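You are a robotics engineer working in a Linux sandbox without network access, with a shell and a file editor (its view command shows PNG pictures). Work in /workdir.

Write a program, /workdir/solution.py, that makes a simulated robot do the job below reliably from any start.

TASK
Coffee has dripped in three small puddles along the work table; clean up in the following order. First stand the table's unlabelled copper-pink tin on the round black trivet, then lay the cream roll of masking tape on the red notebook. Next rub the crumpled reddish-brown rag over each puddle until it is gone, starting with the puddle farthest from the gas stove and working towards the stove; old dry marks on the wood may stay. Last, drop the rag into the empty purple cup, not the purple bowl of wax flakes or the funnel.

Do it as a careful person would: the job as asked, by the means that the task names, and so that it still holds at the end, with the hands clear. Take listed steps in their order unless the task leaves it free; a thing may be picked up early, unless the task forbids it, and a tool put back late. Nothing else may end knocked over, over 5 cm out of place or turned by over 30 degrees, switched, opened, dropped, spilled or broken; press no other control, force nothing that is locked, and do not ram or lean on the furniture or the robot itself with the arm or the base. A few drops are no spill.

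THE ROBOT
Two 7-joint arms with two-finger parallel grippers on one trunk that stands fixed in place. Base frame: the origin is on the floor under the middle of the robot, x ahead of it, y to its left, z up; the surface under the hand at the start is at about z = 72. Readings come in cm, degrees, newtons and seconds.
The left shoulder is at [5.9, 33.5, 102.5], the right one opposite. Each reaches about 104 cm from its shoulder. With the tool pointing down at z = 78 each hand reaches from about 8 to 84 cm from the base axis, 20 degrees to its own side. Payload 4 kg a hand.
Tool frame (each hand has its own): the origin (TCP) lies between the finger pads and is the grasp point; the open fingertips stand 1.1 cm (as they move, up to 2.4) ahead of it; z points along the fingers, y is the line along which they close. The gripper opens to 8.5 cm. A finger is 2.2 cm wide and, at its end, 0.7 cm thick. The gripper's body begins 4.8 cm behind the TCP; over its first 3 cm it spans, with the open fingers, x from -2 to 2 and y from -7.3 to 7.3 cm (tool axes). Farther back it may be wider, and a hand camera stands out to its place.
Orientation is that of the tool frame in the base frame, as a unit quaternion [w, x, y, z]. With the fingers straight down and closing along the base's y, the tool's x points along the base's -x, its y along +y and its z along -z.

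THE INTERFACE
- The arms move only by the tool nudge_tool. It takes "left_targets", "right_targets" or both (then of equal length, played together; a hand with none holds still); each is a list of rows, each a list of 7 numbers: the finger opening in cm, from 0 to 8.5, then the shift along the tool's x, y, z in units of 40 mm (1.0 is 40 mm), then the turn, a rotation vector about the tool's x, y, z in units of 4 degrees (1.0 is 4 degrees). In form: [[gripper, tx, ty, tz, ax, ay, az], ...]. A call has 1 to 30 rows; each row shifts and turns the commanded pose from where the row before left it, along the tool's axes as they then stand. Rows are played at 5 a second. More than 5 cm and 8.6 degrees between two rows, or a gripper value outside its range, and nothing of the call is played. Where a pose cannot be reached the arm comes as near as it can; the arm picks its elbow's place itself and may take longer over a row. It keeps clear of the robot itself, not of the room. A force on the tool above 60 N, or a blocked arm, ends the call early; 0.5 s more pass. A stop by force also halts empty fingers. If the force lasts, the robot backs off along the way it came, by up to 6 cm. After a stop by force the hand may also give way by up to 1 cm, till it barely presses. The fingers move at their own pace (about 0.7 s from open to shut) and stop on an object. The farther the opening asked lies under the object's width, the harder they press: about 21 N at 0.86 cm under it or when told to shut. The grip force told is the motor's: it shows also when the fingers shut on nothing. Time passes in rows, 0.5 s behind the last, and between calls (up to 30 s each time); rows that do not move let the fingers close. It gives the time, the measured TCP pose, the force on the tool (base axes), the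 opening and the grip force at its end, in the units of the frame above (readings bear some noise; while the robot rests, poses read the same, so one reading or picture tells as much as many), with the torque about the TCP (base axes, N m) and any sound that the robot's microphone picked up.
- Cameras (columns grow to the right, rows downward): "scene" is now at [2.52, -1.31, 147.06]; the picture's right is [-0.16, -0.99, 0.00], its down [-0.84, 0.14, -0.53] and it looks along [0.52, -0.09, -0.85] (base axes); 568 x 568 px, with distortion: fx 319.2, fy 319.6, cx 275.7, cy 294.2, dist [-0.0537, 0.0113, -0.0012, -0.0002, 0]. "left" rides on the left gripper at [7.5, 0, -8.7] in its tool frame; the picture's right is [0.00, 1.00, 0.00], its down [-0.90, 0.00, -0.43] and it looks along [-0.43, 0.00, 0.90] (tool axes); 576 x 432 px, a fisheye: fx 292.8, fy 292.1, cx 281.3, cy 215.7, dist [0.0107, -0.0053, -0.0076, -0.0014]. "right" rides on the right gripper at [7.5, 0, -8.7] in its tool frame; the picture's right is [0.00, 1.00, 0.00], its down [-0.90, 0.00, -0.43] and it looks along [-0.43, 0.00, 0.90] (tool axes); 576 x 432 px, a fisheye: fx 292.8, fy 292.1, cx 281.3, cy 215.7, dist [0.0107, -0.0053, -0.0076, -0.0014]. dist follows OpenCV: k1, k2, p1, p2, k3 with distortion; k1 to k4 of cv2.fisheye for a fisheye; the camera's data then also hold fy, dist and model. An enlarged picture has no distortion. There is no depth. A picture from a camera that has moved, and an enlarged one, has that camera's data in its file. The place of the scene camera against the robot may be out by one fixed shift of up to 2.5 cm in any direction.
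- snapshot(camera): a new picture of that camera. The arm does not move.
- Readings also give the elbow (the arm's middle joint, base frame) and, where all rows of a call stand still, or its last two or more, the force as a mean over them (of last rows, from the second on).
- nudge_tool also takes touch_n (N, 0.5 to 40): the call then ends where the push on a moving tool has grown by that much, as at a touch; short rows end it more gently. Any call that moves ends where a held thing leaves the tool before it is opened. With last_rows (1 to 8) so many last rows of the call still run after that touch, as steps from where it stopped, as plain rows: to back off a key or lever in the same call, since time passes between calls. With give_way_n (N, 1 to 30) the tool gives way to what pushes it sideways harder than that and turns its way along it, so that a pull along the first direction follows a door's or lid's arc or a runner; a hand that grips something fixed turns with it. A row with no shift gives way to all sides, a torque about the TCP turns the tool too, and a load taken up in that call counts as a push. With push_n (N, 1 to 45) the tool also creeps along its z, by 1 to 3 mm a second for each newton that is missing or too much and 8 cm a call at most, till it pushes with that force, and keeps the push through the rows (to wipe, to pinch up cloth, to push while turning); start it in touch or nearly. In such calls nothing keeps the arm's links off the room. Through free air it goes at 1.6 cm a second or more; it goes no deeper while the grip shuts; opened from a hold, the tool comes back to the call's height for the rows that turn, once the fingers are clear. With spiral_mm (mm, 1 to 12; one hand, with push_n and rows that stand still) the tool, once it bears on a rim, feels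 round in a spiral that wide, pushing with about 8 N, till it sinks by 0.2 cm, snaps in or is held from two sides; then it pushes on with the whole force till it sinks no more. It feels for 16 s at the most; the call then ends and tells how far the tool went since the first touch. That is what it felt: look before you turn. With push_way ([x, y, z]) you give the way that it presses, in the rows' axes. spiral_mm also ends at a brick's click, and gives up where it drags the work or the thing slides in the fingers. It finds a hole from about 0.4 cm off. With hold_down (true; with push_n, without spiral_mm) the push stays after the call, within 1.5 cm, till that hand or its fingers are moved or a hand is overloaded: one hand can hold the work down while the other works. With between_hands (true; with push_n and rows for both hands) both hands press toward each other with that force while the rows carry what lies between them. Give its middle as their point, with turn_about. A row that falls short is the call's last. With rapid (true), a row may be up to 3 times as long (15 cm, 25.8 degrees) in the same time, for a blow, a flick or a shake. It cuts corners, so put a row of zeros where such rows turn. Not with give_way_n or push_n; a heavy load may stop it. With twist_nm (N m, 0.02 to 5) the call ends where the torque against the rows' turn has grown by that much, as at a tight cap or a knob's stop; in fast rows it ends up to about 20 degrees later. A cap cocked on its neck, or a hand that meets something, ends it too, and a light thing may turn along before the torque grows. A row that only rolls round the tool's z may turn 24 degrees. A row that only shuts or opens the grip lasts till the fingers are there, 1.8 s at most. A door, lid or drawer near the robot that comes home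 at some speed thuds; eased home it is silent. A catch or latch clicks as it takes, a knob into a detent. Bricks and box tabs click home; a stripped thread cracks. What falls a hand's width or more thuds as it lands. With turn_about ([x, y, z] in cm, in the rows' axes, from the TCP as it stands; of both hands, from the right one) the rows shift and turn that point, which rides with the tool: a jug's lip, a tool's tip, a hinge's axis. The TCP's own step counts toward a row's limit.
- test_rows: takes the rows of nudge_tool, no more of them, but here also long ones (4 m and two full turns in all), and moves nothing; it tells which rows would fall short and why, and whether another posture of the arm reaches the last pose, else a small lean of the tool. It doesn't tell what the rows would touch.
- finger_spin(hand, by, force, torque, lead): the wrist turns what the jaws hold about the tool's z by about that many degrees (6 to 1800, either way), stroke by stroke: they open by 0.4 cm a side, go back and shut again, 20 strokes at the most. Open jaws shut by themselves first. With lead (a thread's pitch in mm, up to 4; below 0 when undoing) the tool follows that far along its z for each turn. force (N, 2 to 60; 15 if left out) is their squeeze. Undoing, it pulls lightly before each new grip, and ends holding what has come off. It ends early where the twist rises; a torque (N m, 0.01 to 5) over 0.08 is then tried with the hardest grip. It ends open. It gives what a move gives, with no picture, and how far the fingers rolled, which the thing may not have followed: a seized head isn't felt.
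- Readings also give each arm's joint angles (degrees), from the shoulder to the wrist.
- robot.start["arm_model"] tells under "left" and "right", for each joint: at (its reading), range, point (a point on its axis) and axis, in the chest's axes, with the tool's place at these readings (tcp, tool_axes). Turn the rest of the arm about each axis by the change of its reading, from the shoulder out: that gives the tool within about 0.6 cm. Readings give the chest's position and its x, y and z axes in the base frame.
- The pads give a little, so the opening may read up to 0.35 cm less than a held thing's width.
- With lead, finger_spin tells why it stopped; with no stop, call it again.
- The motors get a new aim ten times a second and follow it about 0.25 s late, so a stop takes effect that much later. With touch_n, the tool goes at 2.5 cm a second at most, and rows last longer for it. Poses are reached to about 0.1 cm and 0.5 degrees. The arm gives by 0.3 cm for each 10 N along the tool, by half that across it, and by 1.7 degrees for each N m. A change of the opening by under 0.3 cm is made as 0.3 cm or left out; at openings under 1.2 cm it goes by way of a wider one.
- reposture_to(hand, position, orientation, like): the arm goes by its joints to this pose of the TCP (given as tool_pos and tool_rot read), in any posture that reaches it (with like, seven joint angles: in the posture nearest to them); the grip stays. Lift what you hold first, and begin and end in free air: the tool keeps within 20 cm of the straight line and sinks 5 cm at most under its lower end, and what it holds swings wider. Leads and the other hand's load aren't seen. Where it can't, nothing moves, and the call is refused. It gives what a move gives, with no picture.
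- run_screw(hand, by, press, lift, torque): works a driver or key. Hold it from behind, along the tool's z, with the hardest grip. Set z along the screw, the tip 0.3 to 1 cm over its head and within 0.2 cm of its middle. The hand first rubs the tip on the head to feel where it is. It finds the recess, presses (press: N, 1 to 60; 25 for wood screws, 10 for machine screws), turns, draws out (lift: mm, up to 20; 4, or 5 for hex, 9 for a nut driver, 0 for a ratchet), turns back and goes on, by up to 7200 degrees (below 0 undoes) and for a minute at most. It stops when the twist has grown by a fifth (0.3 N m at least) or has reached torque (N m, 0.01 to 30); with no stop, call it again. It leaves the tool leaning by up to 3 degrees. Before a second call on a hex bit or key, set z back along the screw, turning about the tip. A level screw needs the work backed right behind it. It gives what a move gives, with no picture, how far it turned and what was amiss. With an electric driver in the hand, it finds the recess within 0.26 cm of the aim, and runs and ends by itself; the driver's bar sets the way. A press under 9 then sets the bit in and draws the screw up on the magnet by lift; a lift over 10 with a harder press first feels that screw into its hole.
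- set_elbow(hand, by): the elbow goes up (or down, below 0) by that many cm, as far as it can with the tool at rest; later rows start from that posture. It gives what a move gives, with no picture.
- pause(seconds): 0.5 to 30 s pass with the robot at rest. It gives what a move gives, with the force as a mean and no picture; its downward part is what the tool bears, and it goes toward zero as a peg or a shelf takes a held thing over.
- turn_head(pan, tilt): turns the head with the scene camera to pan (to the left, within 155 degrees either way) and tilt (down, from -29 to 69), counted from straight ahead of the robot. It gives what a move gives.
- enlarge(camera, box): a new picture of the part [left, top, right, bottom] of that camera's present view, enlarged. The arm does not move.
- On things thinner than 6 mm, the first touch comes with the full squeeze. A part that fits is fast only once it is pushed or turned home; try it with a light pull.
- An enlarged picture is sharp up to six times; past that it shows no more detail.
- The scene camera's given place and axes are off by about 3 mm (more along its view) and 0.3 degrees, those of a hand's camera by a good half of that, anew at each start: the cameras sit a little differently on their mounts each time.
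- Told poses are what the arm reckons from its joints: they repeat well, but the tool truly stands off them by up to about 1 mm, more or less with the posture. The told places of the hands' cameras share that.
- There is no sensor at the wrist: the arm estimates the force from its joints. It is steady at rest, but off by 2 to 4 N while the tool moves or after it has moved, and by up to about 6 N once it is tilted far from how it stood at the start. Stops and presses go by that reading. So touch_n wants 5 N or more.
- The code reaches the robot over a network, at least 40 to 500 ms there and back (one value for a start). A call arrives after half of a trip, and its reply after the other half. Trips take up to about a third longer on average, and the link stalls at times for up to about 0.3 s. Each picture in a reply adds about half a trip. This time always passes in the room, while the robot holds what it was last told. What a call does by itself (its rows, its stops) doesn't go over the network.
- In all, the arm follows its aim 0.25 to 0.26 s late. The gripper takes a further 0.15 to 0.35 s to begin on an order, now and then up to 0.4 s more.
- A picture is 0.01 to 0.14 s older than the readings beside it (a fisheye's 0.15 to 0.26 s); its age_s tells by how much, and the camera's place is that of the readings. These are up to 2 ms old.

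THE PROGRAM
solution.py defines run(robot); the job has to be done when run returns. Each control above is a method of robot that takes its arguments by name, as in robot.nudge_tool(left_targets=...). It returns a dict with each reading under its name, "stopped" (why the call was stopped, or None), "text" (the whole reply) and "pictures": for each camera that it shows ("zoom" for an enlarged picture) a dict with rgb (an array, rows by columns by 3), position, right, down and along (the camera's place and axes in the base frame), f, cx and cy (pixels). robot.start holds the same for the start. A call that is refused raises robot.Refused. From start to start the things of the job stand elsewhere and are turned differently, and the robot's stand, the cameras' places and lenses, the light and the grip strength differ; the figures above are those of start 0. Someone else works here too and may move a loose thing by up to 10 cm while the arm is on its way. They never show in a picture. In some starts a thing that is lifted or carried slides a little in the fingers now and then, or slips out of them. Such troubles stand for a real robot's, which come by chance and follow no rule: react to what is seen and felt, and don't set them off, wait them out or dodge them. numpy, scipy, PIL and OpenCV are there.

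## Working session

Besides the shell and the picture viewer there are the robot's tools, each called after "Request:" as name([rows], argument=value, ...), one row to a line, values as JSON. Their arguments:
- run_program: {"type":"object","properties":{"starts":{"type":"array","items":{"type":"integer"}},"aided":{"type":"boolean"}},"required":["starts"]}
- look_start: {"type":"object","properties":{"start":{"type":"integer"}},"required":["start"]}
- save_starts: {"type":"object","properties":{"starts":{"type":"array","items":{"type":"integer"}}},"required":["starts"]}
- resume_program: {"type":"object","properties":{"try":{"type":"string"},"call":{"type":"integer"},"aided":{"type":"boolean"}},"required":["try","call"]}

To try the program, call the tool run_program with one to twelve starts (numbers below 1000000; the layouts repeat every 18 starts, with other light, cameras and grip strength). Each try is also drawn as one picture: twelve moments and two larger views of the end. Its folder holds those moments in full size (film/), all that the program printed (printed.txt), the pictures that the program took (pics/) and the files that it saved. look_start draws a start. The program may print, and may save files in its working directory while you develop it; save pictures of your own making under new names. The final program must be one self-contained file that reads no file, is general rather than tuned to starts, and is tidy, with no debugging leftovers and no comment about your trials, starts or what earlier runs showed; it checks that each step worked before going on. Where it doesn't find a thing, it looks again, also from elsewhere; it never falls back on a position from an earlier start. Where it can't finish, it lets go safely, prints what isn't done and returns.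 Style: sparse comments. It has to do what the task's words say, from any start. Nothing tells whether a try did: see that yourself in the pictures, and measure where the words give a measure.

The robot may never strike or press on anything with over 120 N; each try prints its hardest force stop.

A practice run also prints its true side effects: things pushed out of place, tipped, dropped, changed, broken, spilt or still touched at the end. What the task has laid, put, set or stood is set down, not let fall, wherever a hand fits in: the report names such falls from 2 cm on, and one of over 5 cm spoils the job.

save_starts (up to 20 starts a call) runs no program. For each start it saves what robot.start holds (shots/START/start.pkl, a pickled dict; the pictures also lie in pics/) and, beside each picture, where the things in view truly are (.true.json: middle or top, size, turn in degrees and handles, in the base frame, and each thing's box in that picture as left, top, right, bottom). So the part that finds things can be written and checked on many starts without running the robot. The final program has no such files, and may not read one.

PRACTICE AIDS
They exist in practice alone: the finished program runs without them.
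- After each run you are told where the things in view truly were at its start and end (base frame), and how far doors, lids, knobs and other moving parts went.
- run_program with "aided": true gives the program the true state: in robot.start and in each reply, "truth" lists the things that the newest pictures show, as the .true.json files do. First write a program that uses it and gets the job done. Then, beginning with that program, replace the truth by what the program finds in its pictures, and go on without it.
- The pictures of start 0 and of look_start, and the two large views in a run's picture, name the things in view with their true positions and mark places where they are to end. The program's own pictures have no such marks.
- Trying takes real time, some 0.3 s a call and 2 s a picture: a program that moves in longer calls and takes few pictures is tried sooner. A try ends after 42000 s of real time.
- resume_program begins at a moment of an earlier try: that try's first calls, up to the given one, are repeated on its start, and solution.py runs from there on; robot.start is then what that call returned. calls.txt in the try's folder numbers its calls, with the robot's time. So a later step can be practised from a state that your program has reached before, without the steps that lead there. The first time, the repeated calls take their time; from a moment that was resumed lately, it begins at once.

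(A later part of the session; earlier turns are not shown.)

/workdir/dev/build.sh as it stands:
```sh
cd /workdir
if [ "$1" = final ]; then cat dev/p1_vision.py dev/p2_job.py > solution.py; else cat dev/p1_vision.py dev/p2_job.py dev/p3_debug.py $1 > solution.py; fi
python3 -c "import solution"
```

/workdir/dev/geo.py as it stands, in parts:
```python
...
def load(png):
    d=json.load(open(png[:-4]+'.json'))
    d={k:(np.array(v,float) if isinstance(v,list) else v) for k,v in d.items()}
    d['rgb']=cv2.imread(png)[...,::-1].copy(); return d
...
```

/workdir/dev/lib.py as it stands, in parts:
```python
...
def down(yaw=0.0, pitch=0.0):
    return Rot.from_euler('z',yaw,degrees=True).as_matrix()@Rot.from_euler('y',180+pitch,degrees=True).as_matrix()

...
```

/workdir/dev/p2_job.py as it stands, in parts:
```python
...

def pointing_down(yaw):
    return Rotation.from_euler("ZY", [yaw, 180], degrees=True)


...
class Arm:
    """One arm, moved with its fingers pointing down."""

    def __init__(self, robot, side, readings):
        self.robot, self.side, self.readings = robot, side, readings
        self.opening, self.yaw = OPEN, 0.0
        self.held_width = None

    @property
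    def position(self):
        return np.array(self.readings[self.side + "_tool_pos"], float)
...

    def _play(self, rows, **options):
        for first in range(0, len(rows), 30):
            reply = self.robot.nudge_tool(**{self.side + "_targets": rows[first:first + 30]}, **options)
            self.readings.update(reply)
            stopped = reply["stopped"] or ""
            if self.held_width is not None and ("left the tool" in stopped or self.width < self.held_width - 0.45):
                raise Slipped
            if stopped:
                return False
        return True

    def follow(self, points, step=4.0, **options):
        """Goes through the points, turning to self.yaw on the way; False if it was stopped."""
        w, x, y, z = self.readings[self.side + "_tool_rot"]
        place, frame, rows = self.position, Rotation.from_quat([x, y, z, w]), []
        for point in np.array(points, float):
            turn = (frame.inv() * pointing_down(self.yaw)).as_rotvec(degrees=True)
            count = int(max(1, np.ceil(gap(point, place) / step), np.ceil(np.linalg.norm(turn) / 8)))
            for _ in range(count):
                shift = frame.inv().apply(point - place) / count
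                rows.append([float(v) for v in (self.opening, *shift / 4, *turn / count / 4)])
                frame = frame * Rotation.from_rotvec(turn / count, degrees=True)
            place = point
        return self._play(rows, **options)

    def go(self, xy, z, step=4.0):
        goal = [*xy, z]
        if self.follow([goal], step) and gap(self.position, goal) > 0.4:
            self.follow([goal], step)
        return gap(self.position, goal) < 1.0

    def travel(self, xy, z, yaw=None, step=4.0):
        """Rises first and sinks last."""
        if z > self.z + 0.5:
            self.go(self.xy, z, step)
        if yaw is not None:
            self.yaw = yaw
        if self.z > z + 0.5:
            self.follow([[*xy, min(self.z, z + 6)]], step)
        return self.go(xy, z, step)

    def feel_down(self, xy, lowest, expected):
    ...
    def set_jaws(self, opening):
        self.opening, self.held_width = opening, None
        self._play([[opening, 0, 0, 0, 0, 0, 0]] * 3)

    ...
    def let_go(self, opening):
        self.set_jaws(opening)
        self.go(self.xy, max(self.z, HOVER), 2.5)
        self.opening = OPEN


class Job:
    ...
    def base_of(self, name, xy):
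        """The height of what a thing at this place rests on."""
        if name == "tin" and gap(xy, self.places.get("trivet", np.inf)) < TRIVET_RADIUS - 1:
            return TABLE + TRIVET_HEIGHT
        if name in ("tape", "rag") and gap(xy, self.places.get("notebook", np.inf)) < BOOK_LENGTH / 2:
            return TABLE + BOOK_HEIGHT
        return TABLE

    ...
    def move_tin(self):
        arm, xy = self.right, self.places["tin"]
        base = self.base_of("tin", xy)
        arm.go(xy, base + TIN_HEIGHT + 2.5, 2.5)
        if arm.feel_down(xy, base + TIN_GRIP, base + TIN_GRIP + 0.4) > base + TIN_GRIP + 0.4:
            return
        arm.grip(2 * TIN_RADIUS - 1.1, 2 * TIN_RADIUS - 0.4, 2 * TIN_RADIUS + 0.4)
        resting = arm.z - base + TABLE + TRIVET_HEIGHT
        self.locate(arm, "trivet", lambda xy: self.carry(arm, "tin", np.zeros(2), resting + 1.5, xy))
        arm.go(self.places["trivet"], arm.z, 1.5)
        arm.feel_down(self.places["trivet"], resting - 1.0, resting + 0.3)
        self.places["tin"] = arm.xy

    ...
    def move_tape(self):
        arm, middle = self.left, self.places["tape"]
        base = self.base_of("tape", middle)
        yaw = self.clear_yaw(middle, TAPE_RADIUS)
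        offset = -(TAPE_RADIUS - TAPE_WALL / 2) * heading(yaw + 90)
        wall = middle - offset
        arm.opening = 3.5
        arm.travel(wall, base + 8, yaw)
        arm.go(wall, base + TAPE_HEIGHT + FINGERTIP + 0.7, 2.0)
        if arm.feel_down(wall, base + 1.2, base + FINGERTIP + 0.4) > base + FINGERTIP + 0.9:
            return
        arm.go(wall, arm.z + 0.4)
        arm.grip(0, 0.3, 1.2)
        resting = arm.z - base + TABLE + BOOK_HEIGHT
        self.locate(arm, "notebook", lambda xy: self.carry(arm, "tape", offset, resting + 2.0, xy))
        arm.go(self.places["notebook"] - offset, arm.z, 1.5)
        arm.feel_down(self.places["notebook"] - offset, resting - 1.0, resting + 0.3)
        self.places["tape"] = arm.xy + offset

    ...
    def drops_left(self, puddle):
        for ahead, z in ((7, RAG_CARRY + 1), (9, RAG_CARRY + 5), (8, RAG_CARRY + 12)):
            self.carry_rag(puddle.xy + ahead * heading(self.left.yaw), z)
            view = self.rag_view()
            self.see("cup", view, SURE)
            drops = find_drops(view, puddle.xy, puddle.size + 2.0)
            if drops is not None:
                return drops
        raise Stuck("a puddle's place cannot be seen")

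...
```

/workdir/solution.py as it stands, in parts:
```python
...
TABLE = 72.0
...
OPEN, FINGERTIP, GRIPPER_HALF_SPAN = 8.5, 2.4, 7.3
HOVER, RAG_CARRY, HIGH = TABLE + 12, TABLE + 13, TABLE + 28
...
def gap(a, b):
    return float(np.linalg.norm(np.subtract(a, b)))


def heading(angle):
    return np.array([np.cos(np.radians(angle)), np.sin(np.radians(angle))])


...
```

View /workdir/dev/m.png

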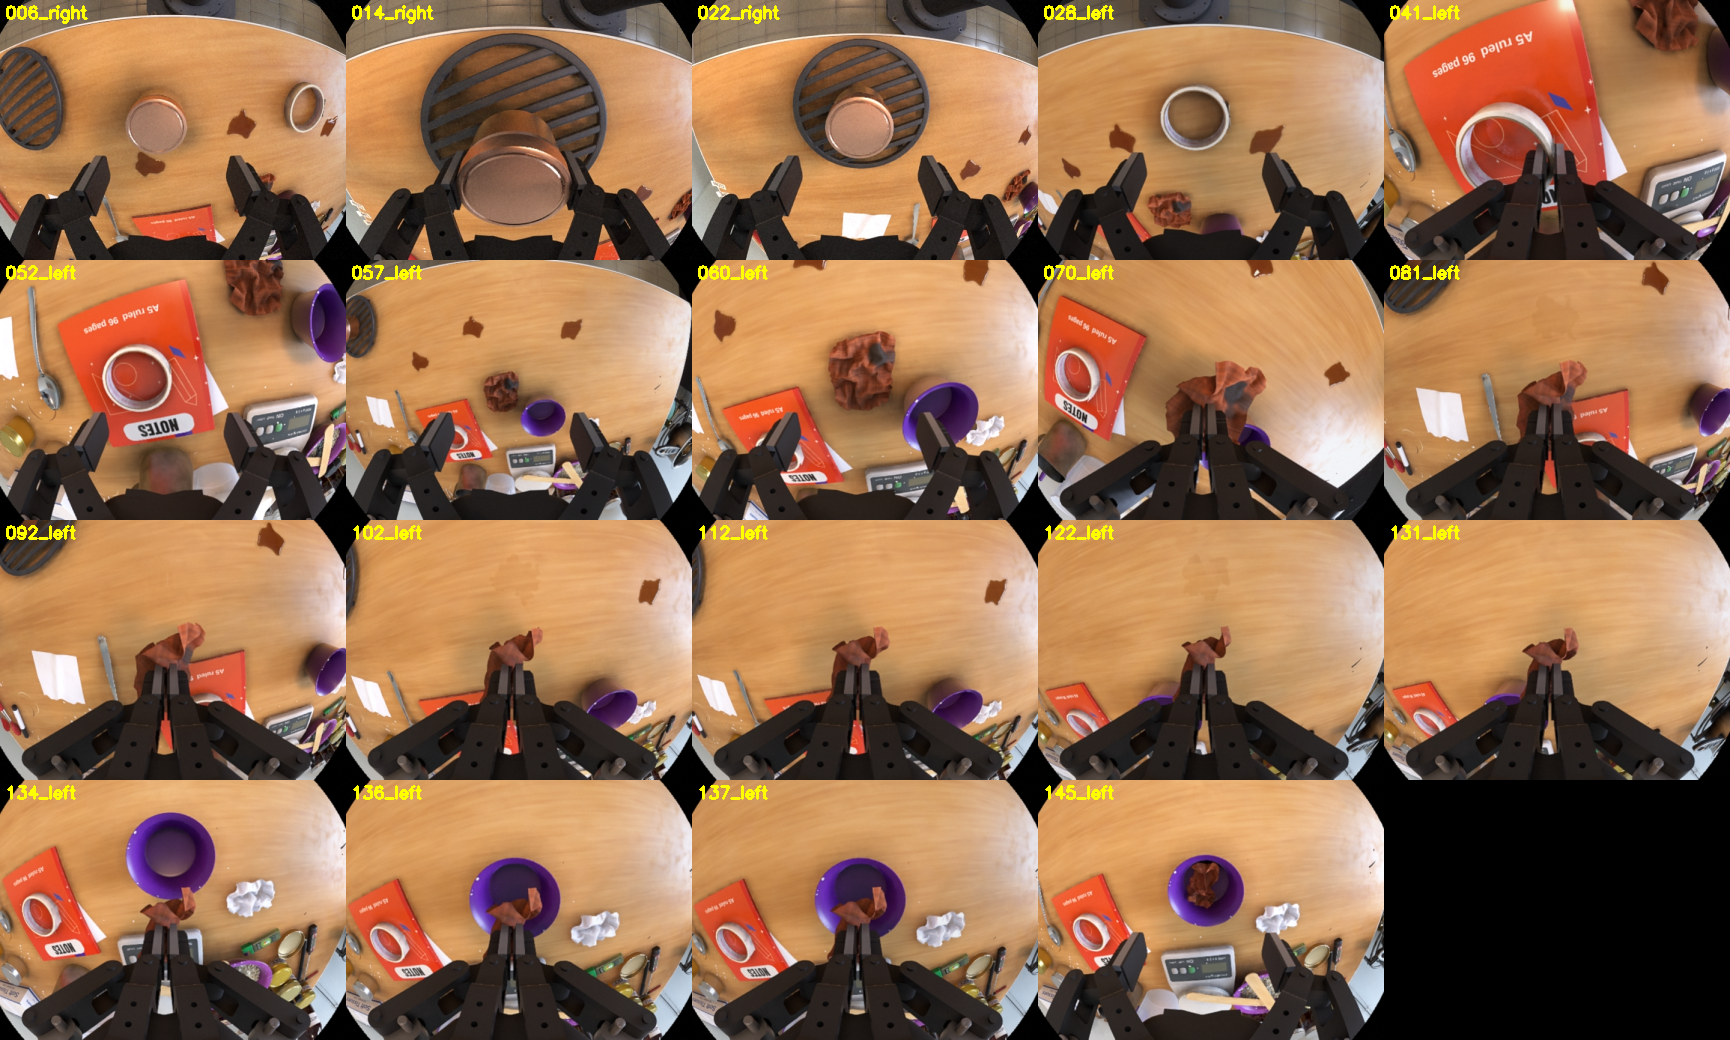

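```bash
cd /workdir; python3 - <<'EOF'
s=open('dev/p2_job.py').read()
def rep(a,b,n=1):
    global s
    assert s.count(a)>=1,a
    s=s.replace(a,b)
rep('''def pointing_down(yaw):
    return Rotation.from_euler("ZY", [yaw, 180], degrees=True)
''','''def pointing_down(yaw, lean):
    return Rotation.from_euler("ZY", [yaw, 180 - lean], degrees=True)
''')
rep('''    """One arm, moved with its fingers pointing down."""
''','''    """One arm. Its fingers point down and, unless a lean is set, lean as far as reach asks."""
''')
rep('''        self.opening, self.yaw = OPEN, 0.0
        self.held_width = None
''','''        self.opening, self.yaw, self.lean = OPEN, 0.0, None
        self.held_width = None
        model = robot.start["arm_model"][side]
        shoulder, elbow, wrist = (np.array(model["point"][joint]) for joint in (1, 3, 5))
        upper, fore = gap(shoulder, elbow), gap(elbow, wrist)
        self.shoulder = readings["chest position"] + shoulder @ np.array(readings["chest axes"])
        self.hand_length = gap(wrist, model["tcp"])
        self.reach = gap(upper * heading(0), -fore * heading(model["range"][3][1])), upper + fore
''')
rep('''    def _play(self''','''    def lean_for(self, points, margin):
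        """The smallest lean that leaves the wrist this margin of reach at all the points."""
        def room(lean):
            wrists = np.array(points) - pointing_down(self.yaw, lean).apply([0, 0, self.hand_length])
            spans = np.linalg.norm(wrists - self.shoulder, axis=1)
            return min(margin, spans.min() - self.reach[0], self.reach[1] - spans.max())
        return max(sorted(range(-20, 27, 2), key=abs), key=room)

    def _play(self''')
rep('''            turn = (frame.inv() * pointing_down(self.yaw)).as_rotvec(degrees=True)
''','''            lean = self.lean_for([point], 2.5) if self.lean is None else self.lean
            turn = (frame.inv() * pointing_down(self.yaw, lean)).as_rotvec(degrees=True)
''')
rep('''        if z > self.z + 0.5:
            self.go(self.xy, z, step)
        if yaw is not None:
            self.yaw = yaw
        if self.z > z + 0.5:
            self.follow([[*xy, min(self.z, z + 6)]], step)
        return self.go(xy, z, step)
''','''        if min(z, HOVER + 4) > self.z + 1:
            self.follow([[*self.xy, min(z, HOVER + 4)]])
        self.yaw = yaw
        if self.z > z + 1 and gap(xy, self.xy) > 6:
            self.follow([[*xy, min(self.z, z + 5)]])
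        self.go(xy, z)
''')
rep('''    def travel(self, xy, z, yaw=None, step=4.0):''','''    def travel(self, xy, z, yaw=0):''')
rep('''        self._play([[opening, 0, 0, 0, 0, 0, 0]] * 3)''','''        self._play([[opening, 0, 0, 0, 0, 0, 0]] * 2)''')
rep('''        self.opening = OPEN

''','''        self.opening, self.lean = OPEN, None

''')
rep('''        base = self.base_of("tin", xy)
''','''        base = self.base_of("tin", xy)
        arm.lean = arm.lean_for([[*place, TABLE + 6] for place in (xy, self.places.get("trivet", xy))], 6)
''')
rep('''        arm.opening = 3.5
        arm.travel(wall, base + 8, yaw)
''','''        arm.opening, arm.yaw = 3.5, yaw
        arm.lean = arm.lean_for([[*(place - offset), TABLE + 10] for place in (middle, self.places.get("notebook", middle))], 6)
        arm.travel(wall, base + 9, yaw)
''')
rep("((7, RAG_CARRY + 1), (9, RAG_CARRY + 5), (8, RAG_CARRY + 12))","((6.5, RAG_CARRY + 1), (9, RAG_CARRY + 6), (4, RAG_CARRY + 10))")
open('dev/p2_job.py','w').write(s)
EOF
bash dev/build.sh; python3 - <<'EOF'
import sys,pickle; sys.path.insert(0,'/workdir')
import solution as S
class R: pass
r=R(); r.start=pickle.load(open('/workdir/shots/14/start.pkl','rb'))
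j=S.Job(r); a=j.left; print(a.shoulder,a.hand_length,a.reach,a.lean_for([[73.8,-5.2,82]],6),a.lean_for([[68.8,4.8,82]],6),j.right.lean_for([[28.2,-39.5,78]],6))
EOF
```

```text
[  5.986708  33.528804 102.48    ] 30.950021001608388 (24.3267797140292, 73.52609021408065) 26 6 -14
```

Request:
run_program(starts=[14,11,5,13], aided=true)

```text
start 14: the program ran to its end; ended at 190 s after 113 calls; force stops 0; side effects: none; picture: runs/010_start14/film.png
truly, at the start (base frame, cm): empty tin middle [43.0, -13.0, 74.7], turned -90.0 degrees; trivet top [46.8, -44.6, 73.8], turned -111.0 degrees; masking tape roll middle [43.3, 11.2, 72.9], turned 123.0 degrees; notebook middle [73.8, -9.0, 72.3], turned -76.0 degrees; rag middle [60.0, 5.1, 72.8], its own corners [[55.5, 8.7, 72.5], [56.6, 1.7, 72.0], [64.0, 1.6, 72.5], [64.0, 8.4, 72.6]], 62% lying open; plastic cup middle [66.8, 40.3, 74.8], turned -168.0 degrees; tin lid middle [43.0, -13.0, 76.9], turned -90.0 degrees; strip of masking tape middle [40.7, 8.0, 72.9], turned -39.0 degrees; trivet middle [46.8, -44.6, 72.9], turned -111.0 degrees; fresh tissue middle [67.9, -35.0, 72.1], its own corners [[63.0, -29.5, 72.1], [62.0, -39.4, 72.0], [72.3, -40.5, 72.0], [73.2, -30.6, 72.0]], 100% lying open; crumpled tissue middle [70.5, 27.4, 72.9], its own corners [[67.8, 31.0, 72.6], [68.4, 24.7, 72.0], [73.2, 24.4, 72.0], [72.6, 29.9, 72.1]], 61% lying open; spoon middle [69.0, -23.5, 72.9], turned 6.0 degrees; scale power button middle [80.7, 11.6, 74.4], slid to -0.0 (shut 0.0, open 0.1); scale tare button middle [81.0, 10.0, 74.4], slid to -0.0 (shut 0.0, open 0.1); notebook cover middle [73.8, -9.0, 72.6], turned to -0.0 degrees (shut 0.0, open 178.0); scale light button middle [81.2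, 8.3, 74.4], slid to -0.0 (shut 0.0, open 0.1)
truly, at the end (base frame, cm): empty tin middle [46.9, -44.6, 76.5], turned -90.0 degrees; trivet top [46.8, -44.6, 73.8], turned -111.0 degrees; masking tape roll middle [74.2, -9.3, 73.6], turned 134.0 degrees; notebook middle [73.9, -9.0, 72.3], turned -76.0 degrees; rag middle [66.2, 40.7, 73.7], its own corners [[66.0, 43.4, 76.5], [64.1, 38.3, 73.8], [66.8, 37.1, 73.0], [69.6, 41.3, 72.7]], 30% lying open; plastic cup middle [66.8, 40.3, 74.8], turned -169.0 degrees; tin lid middle [46.9, -44.6, 78.7], turned -90.0 degrees; trivet middle [46.8, -44.6, 72.9], turned -111.0 degrees; fresh tissue middle [67.9, -35.0, 72.1], its own corners [[63.0, -29.5, 72.1], [62.0, -39.4, 72.0], [72.3, -40.5, 72.0], [73.2, -30.6, 72.0]], 100% lying open; crumpled tissue middle [70.5, 27.4, 72.9], its own corners [[67.8, 31.0, 72.6], [68.4, 24.7, 72.0], [73.2, 24.4, 72.0], [72.6, 29.9, 72.1]], 61% lying open; tape label middle [58.0, -70.2, 72.2], turned -99.0 degrees; tape label middle [61.2, -70.2, 72.3], turned -86.0 degrees; spoon middle [69.0, -23.5, 72.9], turned 6.0 degrees
truly, parts that move: scale power button slides from 0 (shut) to 1 (open) mm: -0 at the start, -0 to -0 on the way, -0 at the end; scale tare button slides from 0 (shut) to 1 (open) mm: -0 at the start, -0 to -0 on the way, -0 at the end; notebook cover turns from 0 (shut) to 178 (open) degrees: -0 at the start, -0 to -0 on the way, -0 at the end; scale light button slides from 0 (shut) to 1 (open) mm: -0 at the start, -0 to -0 on the way, -0 at the end; lighter button slides from 0 (shut) to 4 (open) mm: -0 at the start, -0 to -0 on the way, -0 at the end
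Done: tin on the trivet
Done: tape on the notebook
Done: puddles wiped
Done: rag in the cup

start 11: the program ran to its end; ended at 190 s after 114 calls; force stops 0; side effects: none; picture: runs/010_start11/film.png
truly, at the start (base frame, cm): empty tin middle [33.0, -13.0, 74.7], turned -90.0 degrees; trivet top [28.2, -39.5, 73.8], turned -164.0 degrees; masking tape roll middle [33.0, 10.0, 72.9], turned -90.0 degrees; notebook middle [63.8, -9.0, 72.3], turned -76.0 degrees; rag middle [50.0, 5.1, 72.8], its own corners [[45.5, 8.7, 72.5], [46.6, 1.7, 72.0], [54.0, 1.6, 72.5], [54.0, 8.4, 72.6]], 62% lying open; plastic cup middle [53.8, 38.3, 74.8], turned -89.0 degrees; tin lid middle [33.0, -13.0, 76.9], turned -90.0 degrees; spoon middle [59.0, -23.5, 72.9], turned 6.0 degrees; crumpled tissue middle [60.5, 27.4, 72.9], its own corners [[57.8, 31.0, 72.6], [58.4, 24.7, 72.0], [63.2, 24.4, 72.0], [62.6, 29.9, 72.1]], 61% lying open; strip of masking tape middle [36.9, 11.3, 72.9], turned 108.0 degrees; scale power button middle [70.7, 11.7, 74.4], slid to -0.0 (shut 0.0, open 0.1); fresh tissue middle [57.9, -35.0, 72.1], its own corners [[53.0, -29.5, 72.1], [52.0, -39.4, 72.0], [62.3, -40.5, 72.0], [63.2, -30.6, 72.0]], 100% lying open; scale tare button middle [71.0, 10.0, 74.4], slid to -0.0 (shut 0.0, open 0.1); scale light button middle [71.2, 8.3, 74.4], slid to -0.0 (shut 0.0, open 0.1); notebook cover middle [63.8, -9.0, 72.6], turned to -0.0 degrees (shut 0.0, open 178.0); wooden stick middle [78.4, 20.3, 76.5], turned -108.0 degrees
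truly, at the end (base frame, cm): empty tin middle [28.4, -39.6, 76.5], turned -90.0 degrees; trivet top [28.2, -39.5, 73.8], turned -164.0 degrees; masking tape roll middle [63.9, -8.9, 73.6], turned -87.0 degrees; notebook middle [63.9, -9.0, 72.3], turned -75.0 degrees; rag middle [53.7, 38.6, 73.7], its own corners [[52.5, 41.2, 75.5], [51.6, 36.3, 73.4], [54.9, 34.9, 74.1], [55.9, 40.4, 75.0]], 32% lying open; plastic cup middle [53.8, 38.3, 74.8], turned -89.0 degrees; tin lid middle [28.4, -39.6, 78.7], turned -90.0 degrees; trivet middle [28.2, -39.5, 72.9], turned -164.0 degrees; fresh tissue middle [57.9, -35.0, 72.1], its own corners [[53.0, -29.5, 72.1], [52.0, -39.4, 72.0], [62.3, -40.5, 72.0], [63.2, -30.6, 72.0]], 100% lying open; crumpled tissue middle [60.5, 27.4, 72.9], its own corners [[57.8, 31.0, 72.6], [58.4, 24.7, 72.0], [63.2, 24.4, 72.0], [62.6, 29.9, 72.1]], 61% lying open; spoon middle [59.0, -23.5, 72.9], turned 6.0 degrees; lighter middle [69.4, 31.8, 72.6], turned -60.0 degrees; tin lid middle [70.5, 39.6, 72.6], turned -90.0 degrees; probe thermometer middle [75.1, 48.0, 72.8], turned 22.0 degrees; tape label middle [48.0, -70.2, 72.2], turned -99.0 degrees; tin lid middle [74.5, -35.0, 76.9], turned -50.0 degrees
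truly, parts that move: scale power button slides from 0 (shut) to 1 (open) mm: -0 at the start, -0 to -0 on the way, -0 at the end; scale tare button slides from 0 (shut) to 1 (open) mm: -0 at the start, -0 to -0 on the way, -0 at the end; scale light button slides from 0 (shut) to 1 (open) mm: -0 at the start, -0 to -0 on the way, -0 at the end; notebook cover turns from 0 (shut) to 178 (open) degrees: -0 at the start, -0 to -0 on the way, -0 at the end; lighter button slides from 0 (shut) to 4 (open) mm: -0 at the start, -0 to -0 on the way, -0 at the end
Done: tin on the trivet
Done: tape on the notebook
Done: puddles wiped
Done: rag in the cup

start 5: the program ran to its end; ended at 171 s after 112 calls; force stops 0; side effects: none; picture: runs/010_start5/film.png
truly, at the start (base frame, cm): empty tin middle [43.0, -3.0, 74.7], turned -90.0 degrees; trivet top [43.3, -25.1, 73.8], turned -101.0 degrees; masking tape roll middle [43.0, 20.0, 72.9], turned -90.0 degrees; notebook middle [73.8, 1.0, 72.3], turned -76.0 degrees; rag middle [60.0, 15.1, 72.8], its own corners [[55.5, 18.7, 72.5], [56.6, 11.7, 72.0], [64.0, 11.6, 72.5], [64.1, 18.4, 72.6]], 62% lying open; plastic cup middle [58.5, 30.9, 74.8], turned 66.0 degrees; tin lid middle [43.0, -3.0, 76.9], turned -90.0 degrees; strip of masking tape middle [46.9, 21.3, 72.9], turned 108.0 degrees; trivet middle [43.3, -25.1, 72.9], turned -101.0 degrees; crumpled tissue middle [70.5, 37.4, 72.9], its own corners [[67.8, 41.0, 72.6], [68.4, 34.7, 72.0], [73.2, 34.4, 72.0], [72.6, 39.9, 72.1]], 61% lying open; spoon middle [69.0, -13.5, 72.9], turned 6.0 degrees; fresh tissue middle [67.9, -25.0, 72.1], its own corners [[63.1, -19.5, 72.1], [62.0, -29.4, 72.0], [72.3, -30.5, 72.0], [73.2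, -20.6, 72.0]], 100% lying open; notebook cover middle [73.8, 1.0, 72.6], turned to -0.0 degrees (shut 0.0, open 178.0)
truly, at the end (base frame, cm): empty tin middle [43.0, -25.0, 76.5], turned -90.0 degrees; masking tape roll middle [74.0, 1.0, 73.6], turned -87.0 degrees; notebook middle [73.9, 1.0, 72.3], turned -76.0 degrees; rag middle [58.3, 30.5, 73.8], its own corners [[55.4, 32.6, 74.3], [55.8, 28.7, 73.5], [61.2, 28.2, 75.7], [60.7, 31.9, 72.4]], 28% lying open; plastic cup middle [58.5, 30.9, 74.8], turned 66.0 degrees; tin lid middle [43.0, -25.0, 78.7], turned -90.0 degrees; trivet middle [43.3, -25.1, 72.9], turned -101.0 degrees; strip of masking tape middle [48.0, 22.0, 72.0], turned 112.0 degrees; tape label middle [58.0, -60.2, 72.2], turned -99.0 degrees; tape label middle [61.2, -60.2, 72.3], turned -86.0 degrees; crumpled tissue middle [70.5, 37.4, 72.9], its own corners [[67.8, 41.0, 72.6], [68.4, 34.7, 72.0], [73.2, 34.4, 72.0], [72.6, 39.9, 72.1]], 61% lying open; fresh tissue middle [67.9, -25.0, 72.1], its own corners [[63.1, -19.5, 72.1], [62.0, -29.4, 72.0], [72.3, -30.5, 72.0], [73.2, -20.6, 72.0]], 100% lying open; tongs middle [76.5, -52.5, 73.5], turned 4.0 degrees
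truly, parts that move: notebook cover turns from 0 (shut) to 178 (open) degrees: -0 at the start, -0 to -0 on the way, -0 at the end; scale light button slides from 0 (shut) to 1 (open) mm: -0 at the start, -0 to -0 on the way, -0 at the end; scale tare button slides from 0 (shut) to 1 (open) mm: -0 at the start, -0 to -0 on the way, -0 at the end; scale power button slides from 0 (shut) to 1 (open) mm: -0 at the start, -0 to -0 on the way, -0 at the end; lighter button slides from 0 (shut) to 4 (open) mm: -0 at the start, -0 to -0 on the way, -0 at the end
Done: tin on the trivet
Done: tape on the notebook
Done: puddles wiped
Done: rag in the cup

start 13: the program ran to its end; ended at 179 s after 113 calls; force stops 0; side effects: none; picture: runs/010_start13/film.png
truly, at the start (base frame, cm): empty tin middle [33.0, -8.0, 74.7], turned -90.0 degrees; trivet top [32.1, -31.0, 73.8], turned 131.0 degrees; masking tape roll middle [33.2, 17.0, 72.9], turned -92.0 degrees; notebook middle [63.8, -4.0, 72.3], turned -76.0 degrees; rag middle [50.0, 10.1, 72.8], its own corners [[45.5, 13.7, 72.5], [46.6, 6.7, 72.0], [54.0, 6.6, 72.5], [54.1, 13.4, 72.6]], 62% lying open; plastic cup middle [46.5, 49.5, 74.8], turned -96.0 degrees; spoon middle [59.0, -18.5, 72.9], turned 6.0 degrees; notebook cover middle [63.8, -4.0, 72.6], turned to -0.0 degrees (shut 0.0, open 178.0); tin lid middle [33.0, -8.0, 76.9], turned -90.0 degrees; paper tissue middle [66.5, 1.3, 72.0], its own corners [[59.3, 2.6, 72.0], [64.7, -5.8, 72.0], [73.7, -0.1, 72.0], [68.3, 8.3, 72.0]], 100% lying open; crumpled tissue middle [60.5, 32.4, 72.9], its own corners [[57.8, 36.0, 72.6], [58.4, 29.7, 72.0], [63.2, 29.4, 72.0], [62.6, 34.9, 72.1]], 61% lying open; fresh tissue middle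 [57.9, -30.0, 72.1], its own corners [[53.1, -24.5, 72.1], [52.0, -34.4, 72.0], [62.3, -35.5, 72.0], [63.2, -25.6, 72.0]], 100% lying open; tin lid middle [79.5, -21.5, 76.9], turned -90.0 degrees; tin lid middle [74.5, -30.0, 76.9], turned -50.0 degrees; steel pitcher middle [81.1, -1.9, 77.0], turned -55.0 degrees; empty tin middle [79.5, -21.5, 74.7], turned -90.0 degrees
truly, at the end (base frame, cm): empty tin middle [32.0, -31.1, 76.5], turned -90.0 degrees; trivet top [32.1, -31.0, 73.8], turned 131.0 degrees; masking tape roll middle [64.0, -4.5, 73.6], turned -90.0 degrees; notebook middle [63.8, -4.0, 72.3], turned -76.0 degrees; rag middle [46.3, 49.7, 73.6], its own corners [[45.0, 52.2, 75.8], [45.0, 46.7, 73.5], [49.4, 47.8, 72.8], [48.4, 52.0, 74.7]], 29% lying open; plastic cup middle [46.5, 49.5, 74.8], turned -96.0 degrees; tin lid middle [32.0, -31.1, 78.7], turned -90.0 degrees; trivet middle [32.1, -31.0, 72.9], turned 131.0 degrees; crumpled tissue middle [60.5, 32.4, 72.9], its own corners [[57.8, 36.0, 72.6], [58.4, 29.7, 72.0], [63.2, 29.4, 72.0], [62.6, 34.9, 72.1]], 61% lying open; fresh tissue middle [57.9, -30.0, 72.1], its own corners [[53.1, -24.5, 72.1], [52.0, -34.4, 72.0], [62.3, -35.5, 72.0], [63.2, -25.6, 72.0]], 100% lying open; strip of masking tape middle [38.3, 18.7, 72.0], turned 110.0 degrees; tape label middle [48.0, -65.2, 72.2], turned -99.0 degrees; tape label middle [51.2, -65.2, 72.3], turned -86.0 degrees; tape label middle [54.4, -65.2, 72.2], turned -79.0 degrees; lighter middle [69.4, 36.8, 72.6], turned -60.0 degrees; tongs middle [66.5, -57.5, 73.5], turned 4.0 degrees
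truly, parts that move: notebook cover turns from 0 (shut) to 178 (open) degrees: -0 at the start, -0 to -0 on the way, -0 at the end; lighter button slides from 0 (shut) to 4 (open) mm: -0 at the start, -0 to -0 on the way, -0 at the end; scale light button slides from 0 (shut) to 1 (open) mm: -0 at the start, -0 to -0 on the way, -0 at the end; scale tare button slides from 0 (shut) to 1 (open) mm: -0 at the start, -0 to -0 on the way, -0 at the end; scale power button slides from 0 (shut) to 1 (open) mm: -0 at the start, -0 to -0 on the way, -0 at the end
Done: tin on the trivet
Done: tape on the notebook
Done: puddles wiped
Done: rag in the cup
```

```bash
cd /workdir; ls -la runs; ls runs/010_start14; wc -l dev/p*.py; cat dev/build.sh
```

```text
total 48
drwxr-xr-x 12 agent agent 4096 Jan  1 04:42 .
drwxr-xr-x  7 agent agent 4096 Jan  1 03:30 ..
drwxr-xr-x  3 agent agent 4096 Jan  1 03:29 002_start10
drwxr-xr-x  4 agent agent 4096 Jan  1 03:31 003_start0
drwxr-xr-x  4 agent agent 4096 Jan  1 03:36 004_start0
drwxr-xr-x  4 agent agent 4096 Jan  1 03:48 005_start0
drwxr-xr-x  4 agent agent 4096 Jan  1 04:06 006_start0
drwxr-xr-x  4 agent agent 4096 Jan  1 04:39 009_start10
drwxr-xr-x  4 agent agent 4096 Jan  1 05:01 010_start11
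drwxr-xr-x  4 agent agent 4096 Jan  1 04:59 010_start13
drwxr-xr-x  4 agent agent 4096 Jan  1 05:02 010_start14
drwxr-xr-x  4 agent agent 4096 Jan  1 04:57 010_start5
calls.txt
detail.txt
film
film.png
log.jsonl
pics
printed.txt
solution.py
  275 dev/p1_vision.py
  494 dev/p2_job.py
   53 dev/p3_debug.py
  822 total
cd /workdir
if [ "$1" = final ]; then cat dev/p1_vision.py dev/p2_job.py > solution.py; else cat dev/p1_vision.py dev/p2_job.py dev/p3_debug.py $1 > solution.py; fi
python3 -c "import solution"
```

```bash
cd /workdir; cat dev/p1_vision.py
```

```text
"""Tin on the trivet, tape on the notebook, three coffee puddles wiped, rag in the cup."""
from collections import namedtuple

import cv2
import numpy as np
from scipy.spatial.transform import Rotation

# Lengths are in cm, angles in degrees, places in the base frame.
TABLE = 72.0
WORK_AREA = (15.0, 95.0, -80.0, 80.0)
TIN_RADIUS, TIN_HEIGHT = 3.35, 5.5
TRIVET_RADIUS, TRIVET_HEIGHT = 9.0, 1.8
TAPE_RADIUS, TAPE_WALL, TAPE_HEIGHT = 4.05, 0.55, 1.8
BOOK_LENGTH, BOOK_WIDTH, BOOK_HEIGHT = 20.5, 16.5, 0.6
CUP_RADIUS, CUP_HEIGHT = 4.95, 5.6
RAG_RADIUS, RAG_HEIGHT = 4.5, 1.0
GAS_BOTTLE_HEIGHT = 35.0
PUDDLES = 3

OPEN, FINGERTIP, GRIPPER_HALF_SPAN = 8.5, 2.4, 7.3
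HOVER, RAG_CARRY, HIGH = TABLE + 12, TABLE + 13, TABLE + 28
TIN_GRIP = 3.8
CARRY_STEP = 2.0
RUB_FORCE = 6
LIKELY, SURE = 0.45, 0.6
TRIES = 6

Hit = namedtuple("Hit", "xy score size turn", defaults=(0.0, 0.0))


def ramp(value, zero, one):
    return np.clip((value - zero) / (one - zero), 0.0, 1.0)


def gap(a, b):
    return float(np.linalg.norm(np.subtract(a, b)))


def heading(angle):
    return np.array([np.cos(np.radians(angle)), np.sin(np.radians(angle))])


def around(xy, reach):
    return xy[0] - reach, xy[0] + reach, xy[1] - reach, xy[1] + reach


def disc(radius):
    size = 2 * max(1, int(round(radius))) + 1
    return cv2.getStructuringElement(cv2.MORPH_ELLIPSE, (size, size))


class View:
    """A picture whose colours are log ratios to the table's wood: light, red and blue."""

    def __init__(self, picture):
        self.picture = picture
        rgb = cv2.GaussianBlur(picture["rgb"].astype(np.float32), (0, 0), 0.7)
        log = np.log((rgb / self._wood() + 0.06) / 1.06)
        light, red, blue = log[..., 1], log[..., 0] - log[..., 1], log[..., 2] - log[..., 1]
        hidden = np.zeros(light.shape, np.uint8)
        if picture.get("model") == "fisheye":
            hidden[(light < -0.3) & (red < 0.0) & (blue > 0.12) & (blue < 0.7) | (light < -2.2)] = 1
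            hidden[:int(picture["cy"] + 0.06 * picture["f"])] = 0
            hidden = cv2.dilate(hidden, disc(3))
        self.layers = np.dstack([light, red, blue, hidden]).astype(np.float32)

    def hide_held_rag(self):
        """Blanks out the cloth at the fingertips and tells how many pixels it covers."""
        light, red, blue, hidden = cv2.split(self.layers)
        cloth = np.uint8((red > 0.1) & (light < -0.3) & (light + red < -0.05) & (blue < 0.5))
        _, labels = cv2.connectedComponents(cv2.morphologyEx(cloth, cv2.MORPH_CLOSE, disc(4)))
        row, column = int(self.picture["cy"] + 0.1 * self.picture["f"]), int(self.picture["cx"])
        touching = labels[row - 25:row + 40, column - 45:column + 45]
        held = np.isin(labels, touching[touching > 0])
        self.layers[..., 3] = np.maximum(hidden, cv2.dilate(np.uint8(held), disc(6)))
        return int(held.sum())

    def _wood(self):
        x, y = np.mgrid[20:80:0.7, -60:60:0.7]
        u, v, inside = self.project(np.dstack([x, y, np.full_like(x, TABLE)]))
        rgb = cv2.remap(self.picture["rgb"], u, v, cv2.INTER_NEAREST)
        hue, saturation, value = cv2.split(cv2.cvtColor(rgb, cv2.COLOR_RGB2HSV))
        wood = inside & (hue >= 9) & (hue <= 24) & (saturation > 70) & (value > 60)
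        if wood.sum() < 20:
            return np.maximum(self.picture["rgb"].mean(axis=(0, 1)), 1.0)
        return np.median(rgb[wood], axis=0)

    def project(self, points):
        p = self.picture
        offset = np.asarray(points, float) - p["position"]
        x, y, z = offset @ p["right"], offset @ p["down"], offset @ p["along"]
        k = p.get("dist")
        if p.get("model") == "fisheye":
            r = np.hypot(x, y) + 1e-9
            t = np.arctan2(r, z)
            scale = t * np.polyval([k[3], k[2], k[1], k[0], 1], t * t) / r
            x, y, inside = x * scale, y * scale, t < 1.0
        else:
            x, y = x / np.maximum(z, 1e-3), y / np.maximum(z, 1e-3)
            r2 = x * x + y * y
            inside = (z > 0) & (r2 < 3)
            if k is not None:
                scale = np.polyval([k[4], k[1], k[0], 1], np.minimum(r2, 3))
                x, y = (x * scale + 2 * k[2] * x * y + k[3] * (r2 + 2 * x * x),
                        y * scale + 2 * k[3] * x * y + k[2] * (r2 + 2 * y * y))
        u, v = p["cx"] + p["f"] * x, p["cy"] + p.get("fy", p["f"]) * y
        height, width = p["rgb"].shape[:2]
        inside = inside & (u >= 0) & (u <= width - 1) & (v >= 0) & (v <= height - 1)
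        return np.float32(u), np.float32(v), inside


class Plan:
    """A view resampled on a level plane, as if seen from straight above."""

    def __init__(self, view, z, area, cell):
        self.cell = cell
        self.x, self.y = np.mgrid[area[0]:area[1]:cell, area[2]:area[3]:cell]
        u, v, inside = view.project(np.dstack([self.x, self.y, np.full_like(self.x, z)]))
        self.light, self.red, self.blue, hidden = cv2.split(cv2.remap(view.layers, u, v, cv2.INTER_LINEAR))
        self.seen = inside & (hidden < 0.1)

    def offsets(self, reach):
        n = int(np.ceil(reach / self.cell))
        return np.mgrid[-n:n + 1, -n:n + 1] * self.cell

    def ring(self, inner, outer):
        r = np.hypot(*self.offsets(outer))
        return (r >= inner) & (r < outer)

    def mean(self, values, zone, known):
        """The mean of the known values over a sliding zone, and the share that is known."""
        zone = np.float32(zone) / zone.sum()
        share, total = (cv2.filter2D(np.float32(v), -1, zone, borderType=cv2.BORDER_CONSTANT)
                        for v in (known, values * known))
        return total / np.maximum(share, 1e-3), share

    def contrast(self, likeness, inner, outer, unknown=False):
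        known = self.seen & ~np.asarray(unknown)
        (on, on_share), (off, off_share) = (self.mean(likeness, z, known) for z in (inner, outer))
        return (on - off) * ramp(np.minimum(on_share, off_share), 0.15, 0.4)

    def peak(self, score):
        at = np.unravel_index(np.argmax(score), score.shape)
        top = (score >= score[at] - 0.02) & (np.hypot(self.x - self.x[at], self.y - self.y[at]) < 3)
        return Hit(np.array([self.x[top].mean(), self.y[top].mean()]), float(score[at]))

    def blobs(self, mask, least):
        count, labels, stats, _ = cv2.connectedComponentsWithStats(np.uint8(mask))
        return [labels == i for i in range(1, count) if stats[i, cv2.CC_STAT_AREA] * self.cell ** 2 >= least]

    def middle(self, blob):
        return np.array([self.x[blob].mean(), self.y[blob].mean()])

    def area(self, blob):
        return float(blob.sum()) * self.cell ** 2

    def grown(self, mask, by):
        return (cv2.dilate if by > 0 else cv2.erode)(np.uint8(mask), disc(abs(by) / self.cell)) > 0

    def brown(self):
        return ((self.red > 0.14) & (self.light < -0.35) & (self.light + self.red < -0.12)
                & (self.blue < 0.5) & self.seen)


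def find_tin(view, area, base=TABLE):
    plan = Plan(view, base + TIN_HEIGHT, area, 0.2)
    pink = ramp(plan.red, -0.22, -0.13) * ramp(plan.red, 0.25, 0.12) * ramp(plan.light, -0.65, -0.4)
    glare = 0.7 * ramp(plan.light, 0.3, 0.45)
    lid = ramp(plan.blue, 0.08, 0.2) * np.maximum(pink, glare)
    return plan.peak(plan.contrast(lid, plan.ring(0, TIN_RADIUS), plan.ring(TIN_RADIUS, TIN_RADIUS + 1.2)))


def find_trivet(view, area, base=TABLE):
    plan = Plan(view, base + TRIVET_HEIGHT, area, 0.3)
    iron = ramp(plan.red, 0.02, -0.08) * ramp(plan.blue, 0.1, 0.22) * ramp(plan.light, -0.2, -0.45)
    rim = plan.contrast(iron, plan.ring(TRIVET_RADIUS - 1, TRIVET_RADIUS),
                        plan.ring(TRIVET_RADIUS + 0.3, TRIVET_RADIUS + 2))
    bars, _ = plan.mean(iron, plan.ring(0, TRIVET_RADIUS - 1), plan.seen)
    return plan.peak(rim * ramp(bars, 0.1, 0.25))


def find_tape(view, area, base=TABLE):
    plan = Plan(view, base + TAPE_HEIGHT, area, 0.15)
    cream = ramp(plan.light, -0.25, 0.1) * ramp(plan.blue, 0.1, 0.25) * ramp(plan.red, 0.1, -0.05)
    wall = plan.ring(TAPE_RADIUS - TAPE_WALL, TAPE_RADIUS)
    outside = plan.contrast(cream, wall, plan.ring(TAPE_RADIUS + 0.2, TAPE_RADIUS + 1.2))
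    inside = plan.contrast(cream, wall, plan.ring(0, TAPE_RADIUS - TAPE_WALL - 0.2))
    return plan.peak(np.sqrt(np.maximum(outside, 0) * np.maximum(inside, 0)))


def find_notebook(view, area, base=TABLE):
    plan = Plan(view, base + BOOK_HEIGHT, area, 0.5)
    cover = ramp(plan.red, 0.3, 0.45) * ramp(plan.light + plan.red, -0.45, -0.2) * ramp(plan.blue, 0.7, 0.5)
    printed = (plan.light > 0) & (plan.blue > 0.3)
    x, y = plan.offsets(np.hypot(BOOK_LENGTH, BOOK_WIDTH) / 2 + 3)
    hits = []
    for turn in range(0, 180, 6):
        c, s = heading(turn)
        beyond = np.maximum(abs(c * x + s * y) - BOOK_LENGTH / 2, abs(c * y - s * x) - BOOK_WIDTH / 2)
        score = plan.contrast(cover, beyond < 0, (beyond >= 0) & (beyond < 2), printed)
        hits.append(plan.peak(score)._replace(turn=turn))
    return max(hits, key=lambda hit: hit.score)


def find_cup(view, area, base=TABLE):
    plan = Plan(view, base + CUP_HEIGHT, area, 0.2)
    purple = ramp(plan.blue, 0.55, 0.8) * ramp(plan.red, -0.3, -0.15)
    rim = plan.ring(CUP_RADIUS, CUP_RADIUS + 1.2)
    rag = plan.brown()
    whole = plan.contrast(purple, plan.ring(0, CUP_RADIUS), rim, rag)
    return plan.peak((whole + plan.contrast(purple, plan.ring(CUP_RADIUS - 1.2, CUP_RADIUS), rim, rag)) / 2)


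def find_rag(view, area, base=TABLE):
    plan = Plan(view, base + RAG_HEIGHT, area, 0.2)
    mask = plan.grown(plan.grown(plan.brown(), -0.3), 0.3)
    best = Hit(np.zeros(2), 0.0)
    for blob in plan.blobs(plan.grown(plan.grown(mask, 0.5), -0.5), 8):
        points = np.float32(np.column_stack([plan.x[blob], plan.y[blob]]))
        middle, sides, turn = cv2.minAreaRect(points)
        core = plan.grown(blob, -0.5) & mask
        if not core.any():
            continue
        size = plan.area(blob)
        creases = np.subtract(*np.percentile(plan.light[core], [80, 20]))
        score = (ramp(size, 8, 22) * ramp(size, 130, 90) * ramp(min(sides), 2, 3.5) * ramp(max(sides), 18, 14)
                 * ramp(size / (sides[0] * sides[1] + 1e-6), 0.3, 0.6) * ramp(creases, 0.06, 0.2)
                 * ramp(np.median(plan.red[core]), 0.12, 0.24) * ramp(np.median(plan.red[core]), 0.7, 0.55)
                 * ramp(np.median(plan.blue[core]), -0.25, -0.08))
        if score > best.score:
            best = Hit(plan.middle(blob), float(score), size, turn + (90 if sides[0] < sides[1] else 0))
    return best


def find_puddles(view, area):
    plan = Plan(view, TABLE, area, 0.15)
    coffee = plan.brown() & (plan.blue < 0.1)
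    wood = (abs(plan.red + 0.05) < 0.2) & (plan.light > -0.45) & (abs(plan.blue - 0.05) < 0.3)
    hits = []
    for blob in plan.blobs(plan.grown(plan.grown(coffee, 0.5), -0.5), 2.5):
        border = plan.grown(blob, 1.8) & ~plan.grown(blob, 0.6)
        points = np.float32(np.column_stack([plan.x[blob], plan.y[blob]]))
        middle, radius = cv2.minEnclosingCircle(points)
        score = ((wood & plan.seen)[border].mean() * ramp(radius, 5.5, 4.0)
                 * ramp(plan.area(blob) / (np.pi * radius ** 2), 0.1, 0.25)
                 * ramp(np.median(plan.red[blob & coffee]), 0.18, 0.28)
                 * ramp(np.median(plan.blue[blob & coffee]), 0.05, -0.05))
        if score > 0.6:
            hits.append(Hit(np.array(middle), float(score), radius))
    return hits


def find_drops(view, xy, reach):
    """What is left of a puddle, or None where its place is not in plain view."""
    plan = Plan(view, TABLE, around(xy, reach + 3), 0.1)
    zone = np.hypot(plan.x - xy[0], plan.y - xy[1]) < reach
    if plan.seen[zone].mean() < 0.9:
        return None
    shade = np.where(plan.seen, plan.light, np.median(plan.light[plan.seen]))
    wood = cv2.medianBlur(np.uint8(np.clip(128 + 100 * shade, 0, 255)), 41) / 100.0 - 1.28
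    wet = ((shade < wood - 0.18) | plan.brown()) & (plan.blue < 0.1) & (plan.red > 0.02) & plan.seen
    return [Hit(plan.middle(blob), 1.0, plan.area(blob)) for blob in plan.blobs(wet & zone, 0.05)]


def find_stove(view):
    """The stove is known by its teal gas bottle."""
    plan = Plan(view, GAS_BOTTLE_HEIGHT, (-20, 180, -180, 180), 1.0)
    teal = plan.seen & (plan.red < -0.5) & (plan.blue < 0.62) & (plan.red + plan.blue < -0.12)
    hits = [Hit(plan.middle(blob & teal), float(ramp(plan.area(blob & teal), 20, 120)))
            for blob in plan.blobs(plan.grown(teal, 5), 0)]
    return max(hits, key=lambda hit: hit.score, default=Hit(np.zeros(2), 0.0))


FINDERS = {"tin": find_tin, "trivet": find_trivet, "tape": find_tape,
           "notebook": find_notebook, "rag": find_rag, "cup": find_cup}
```

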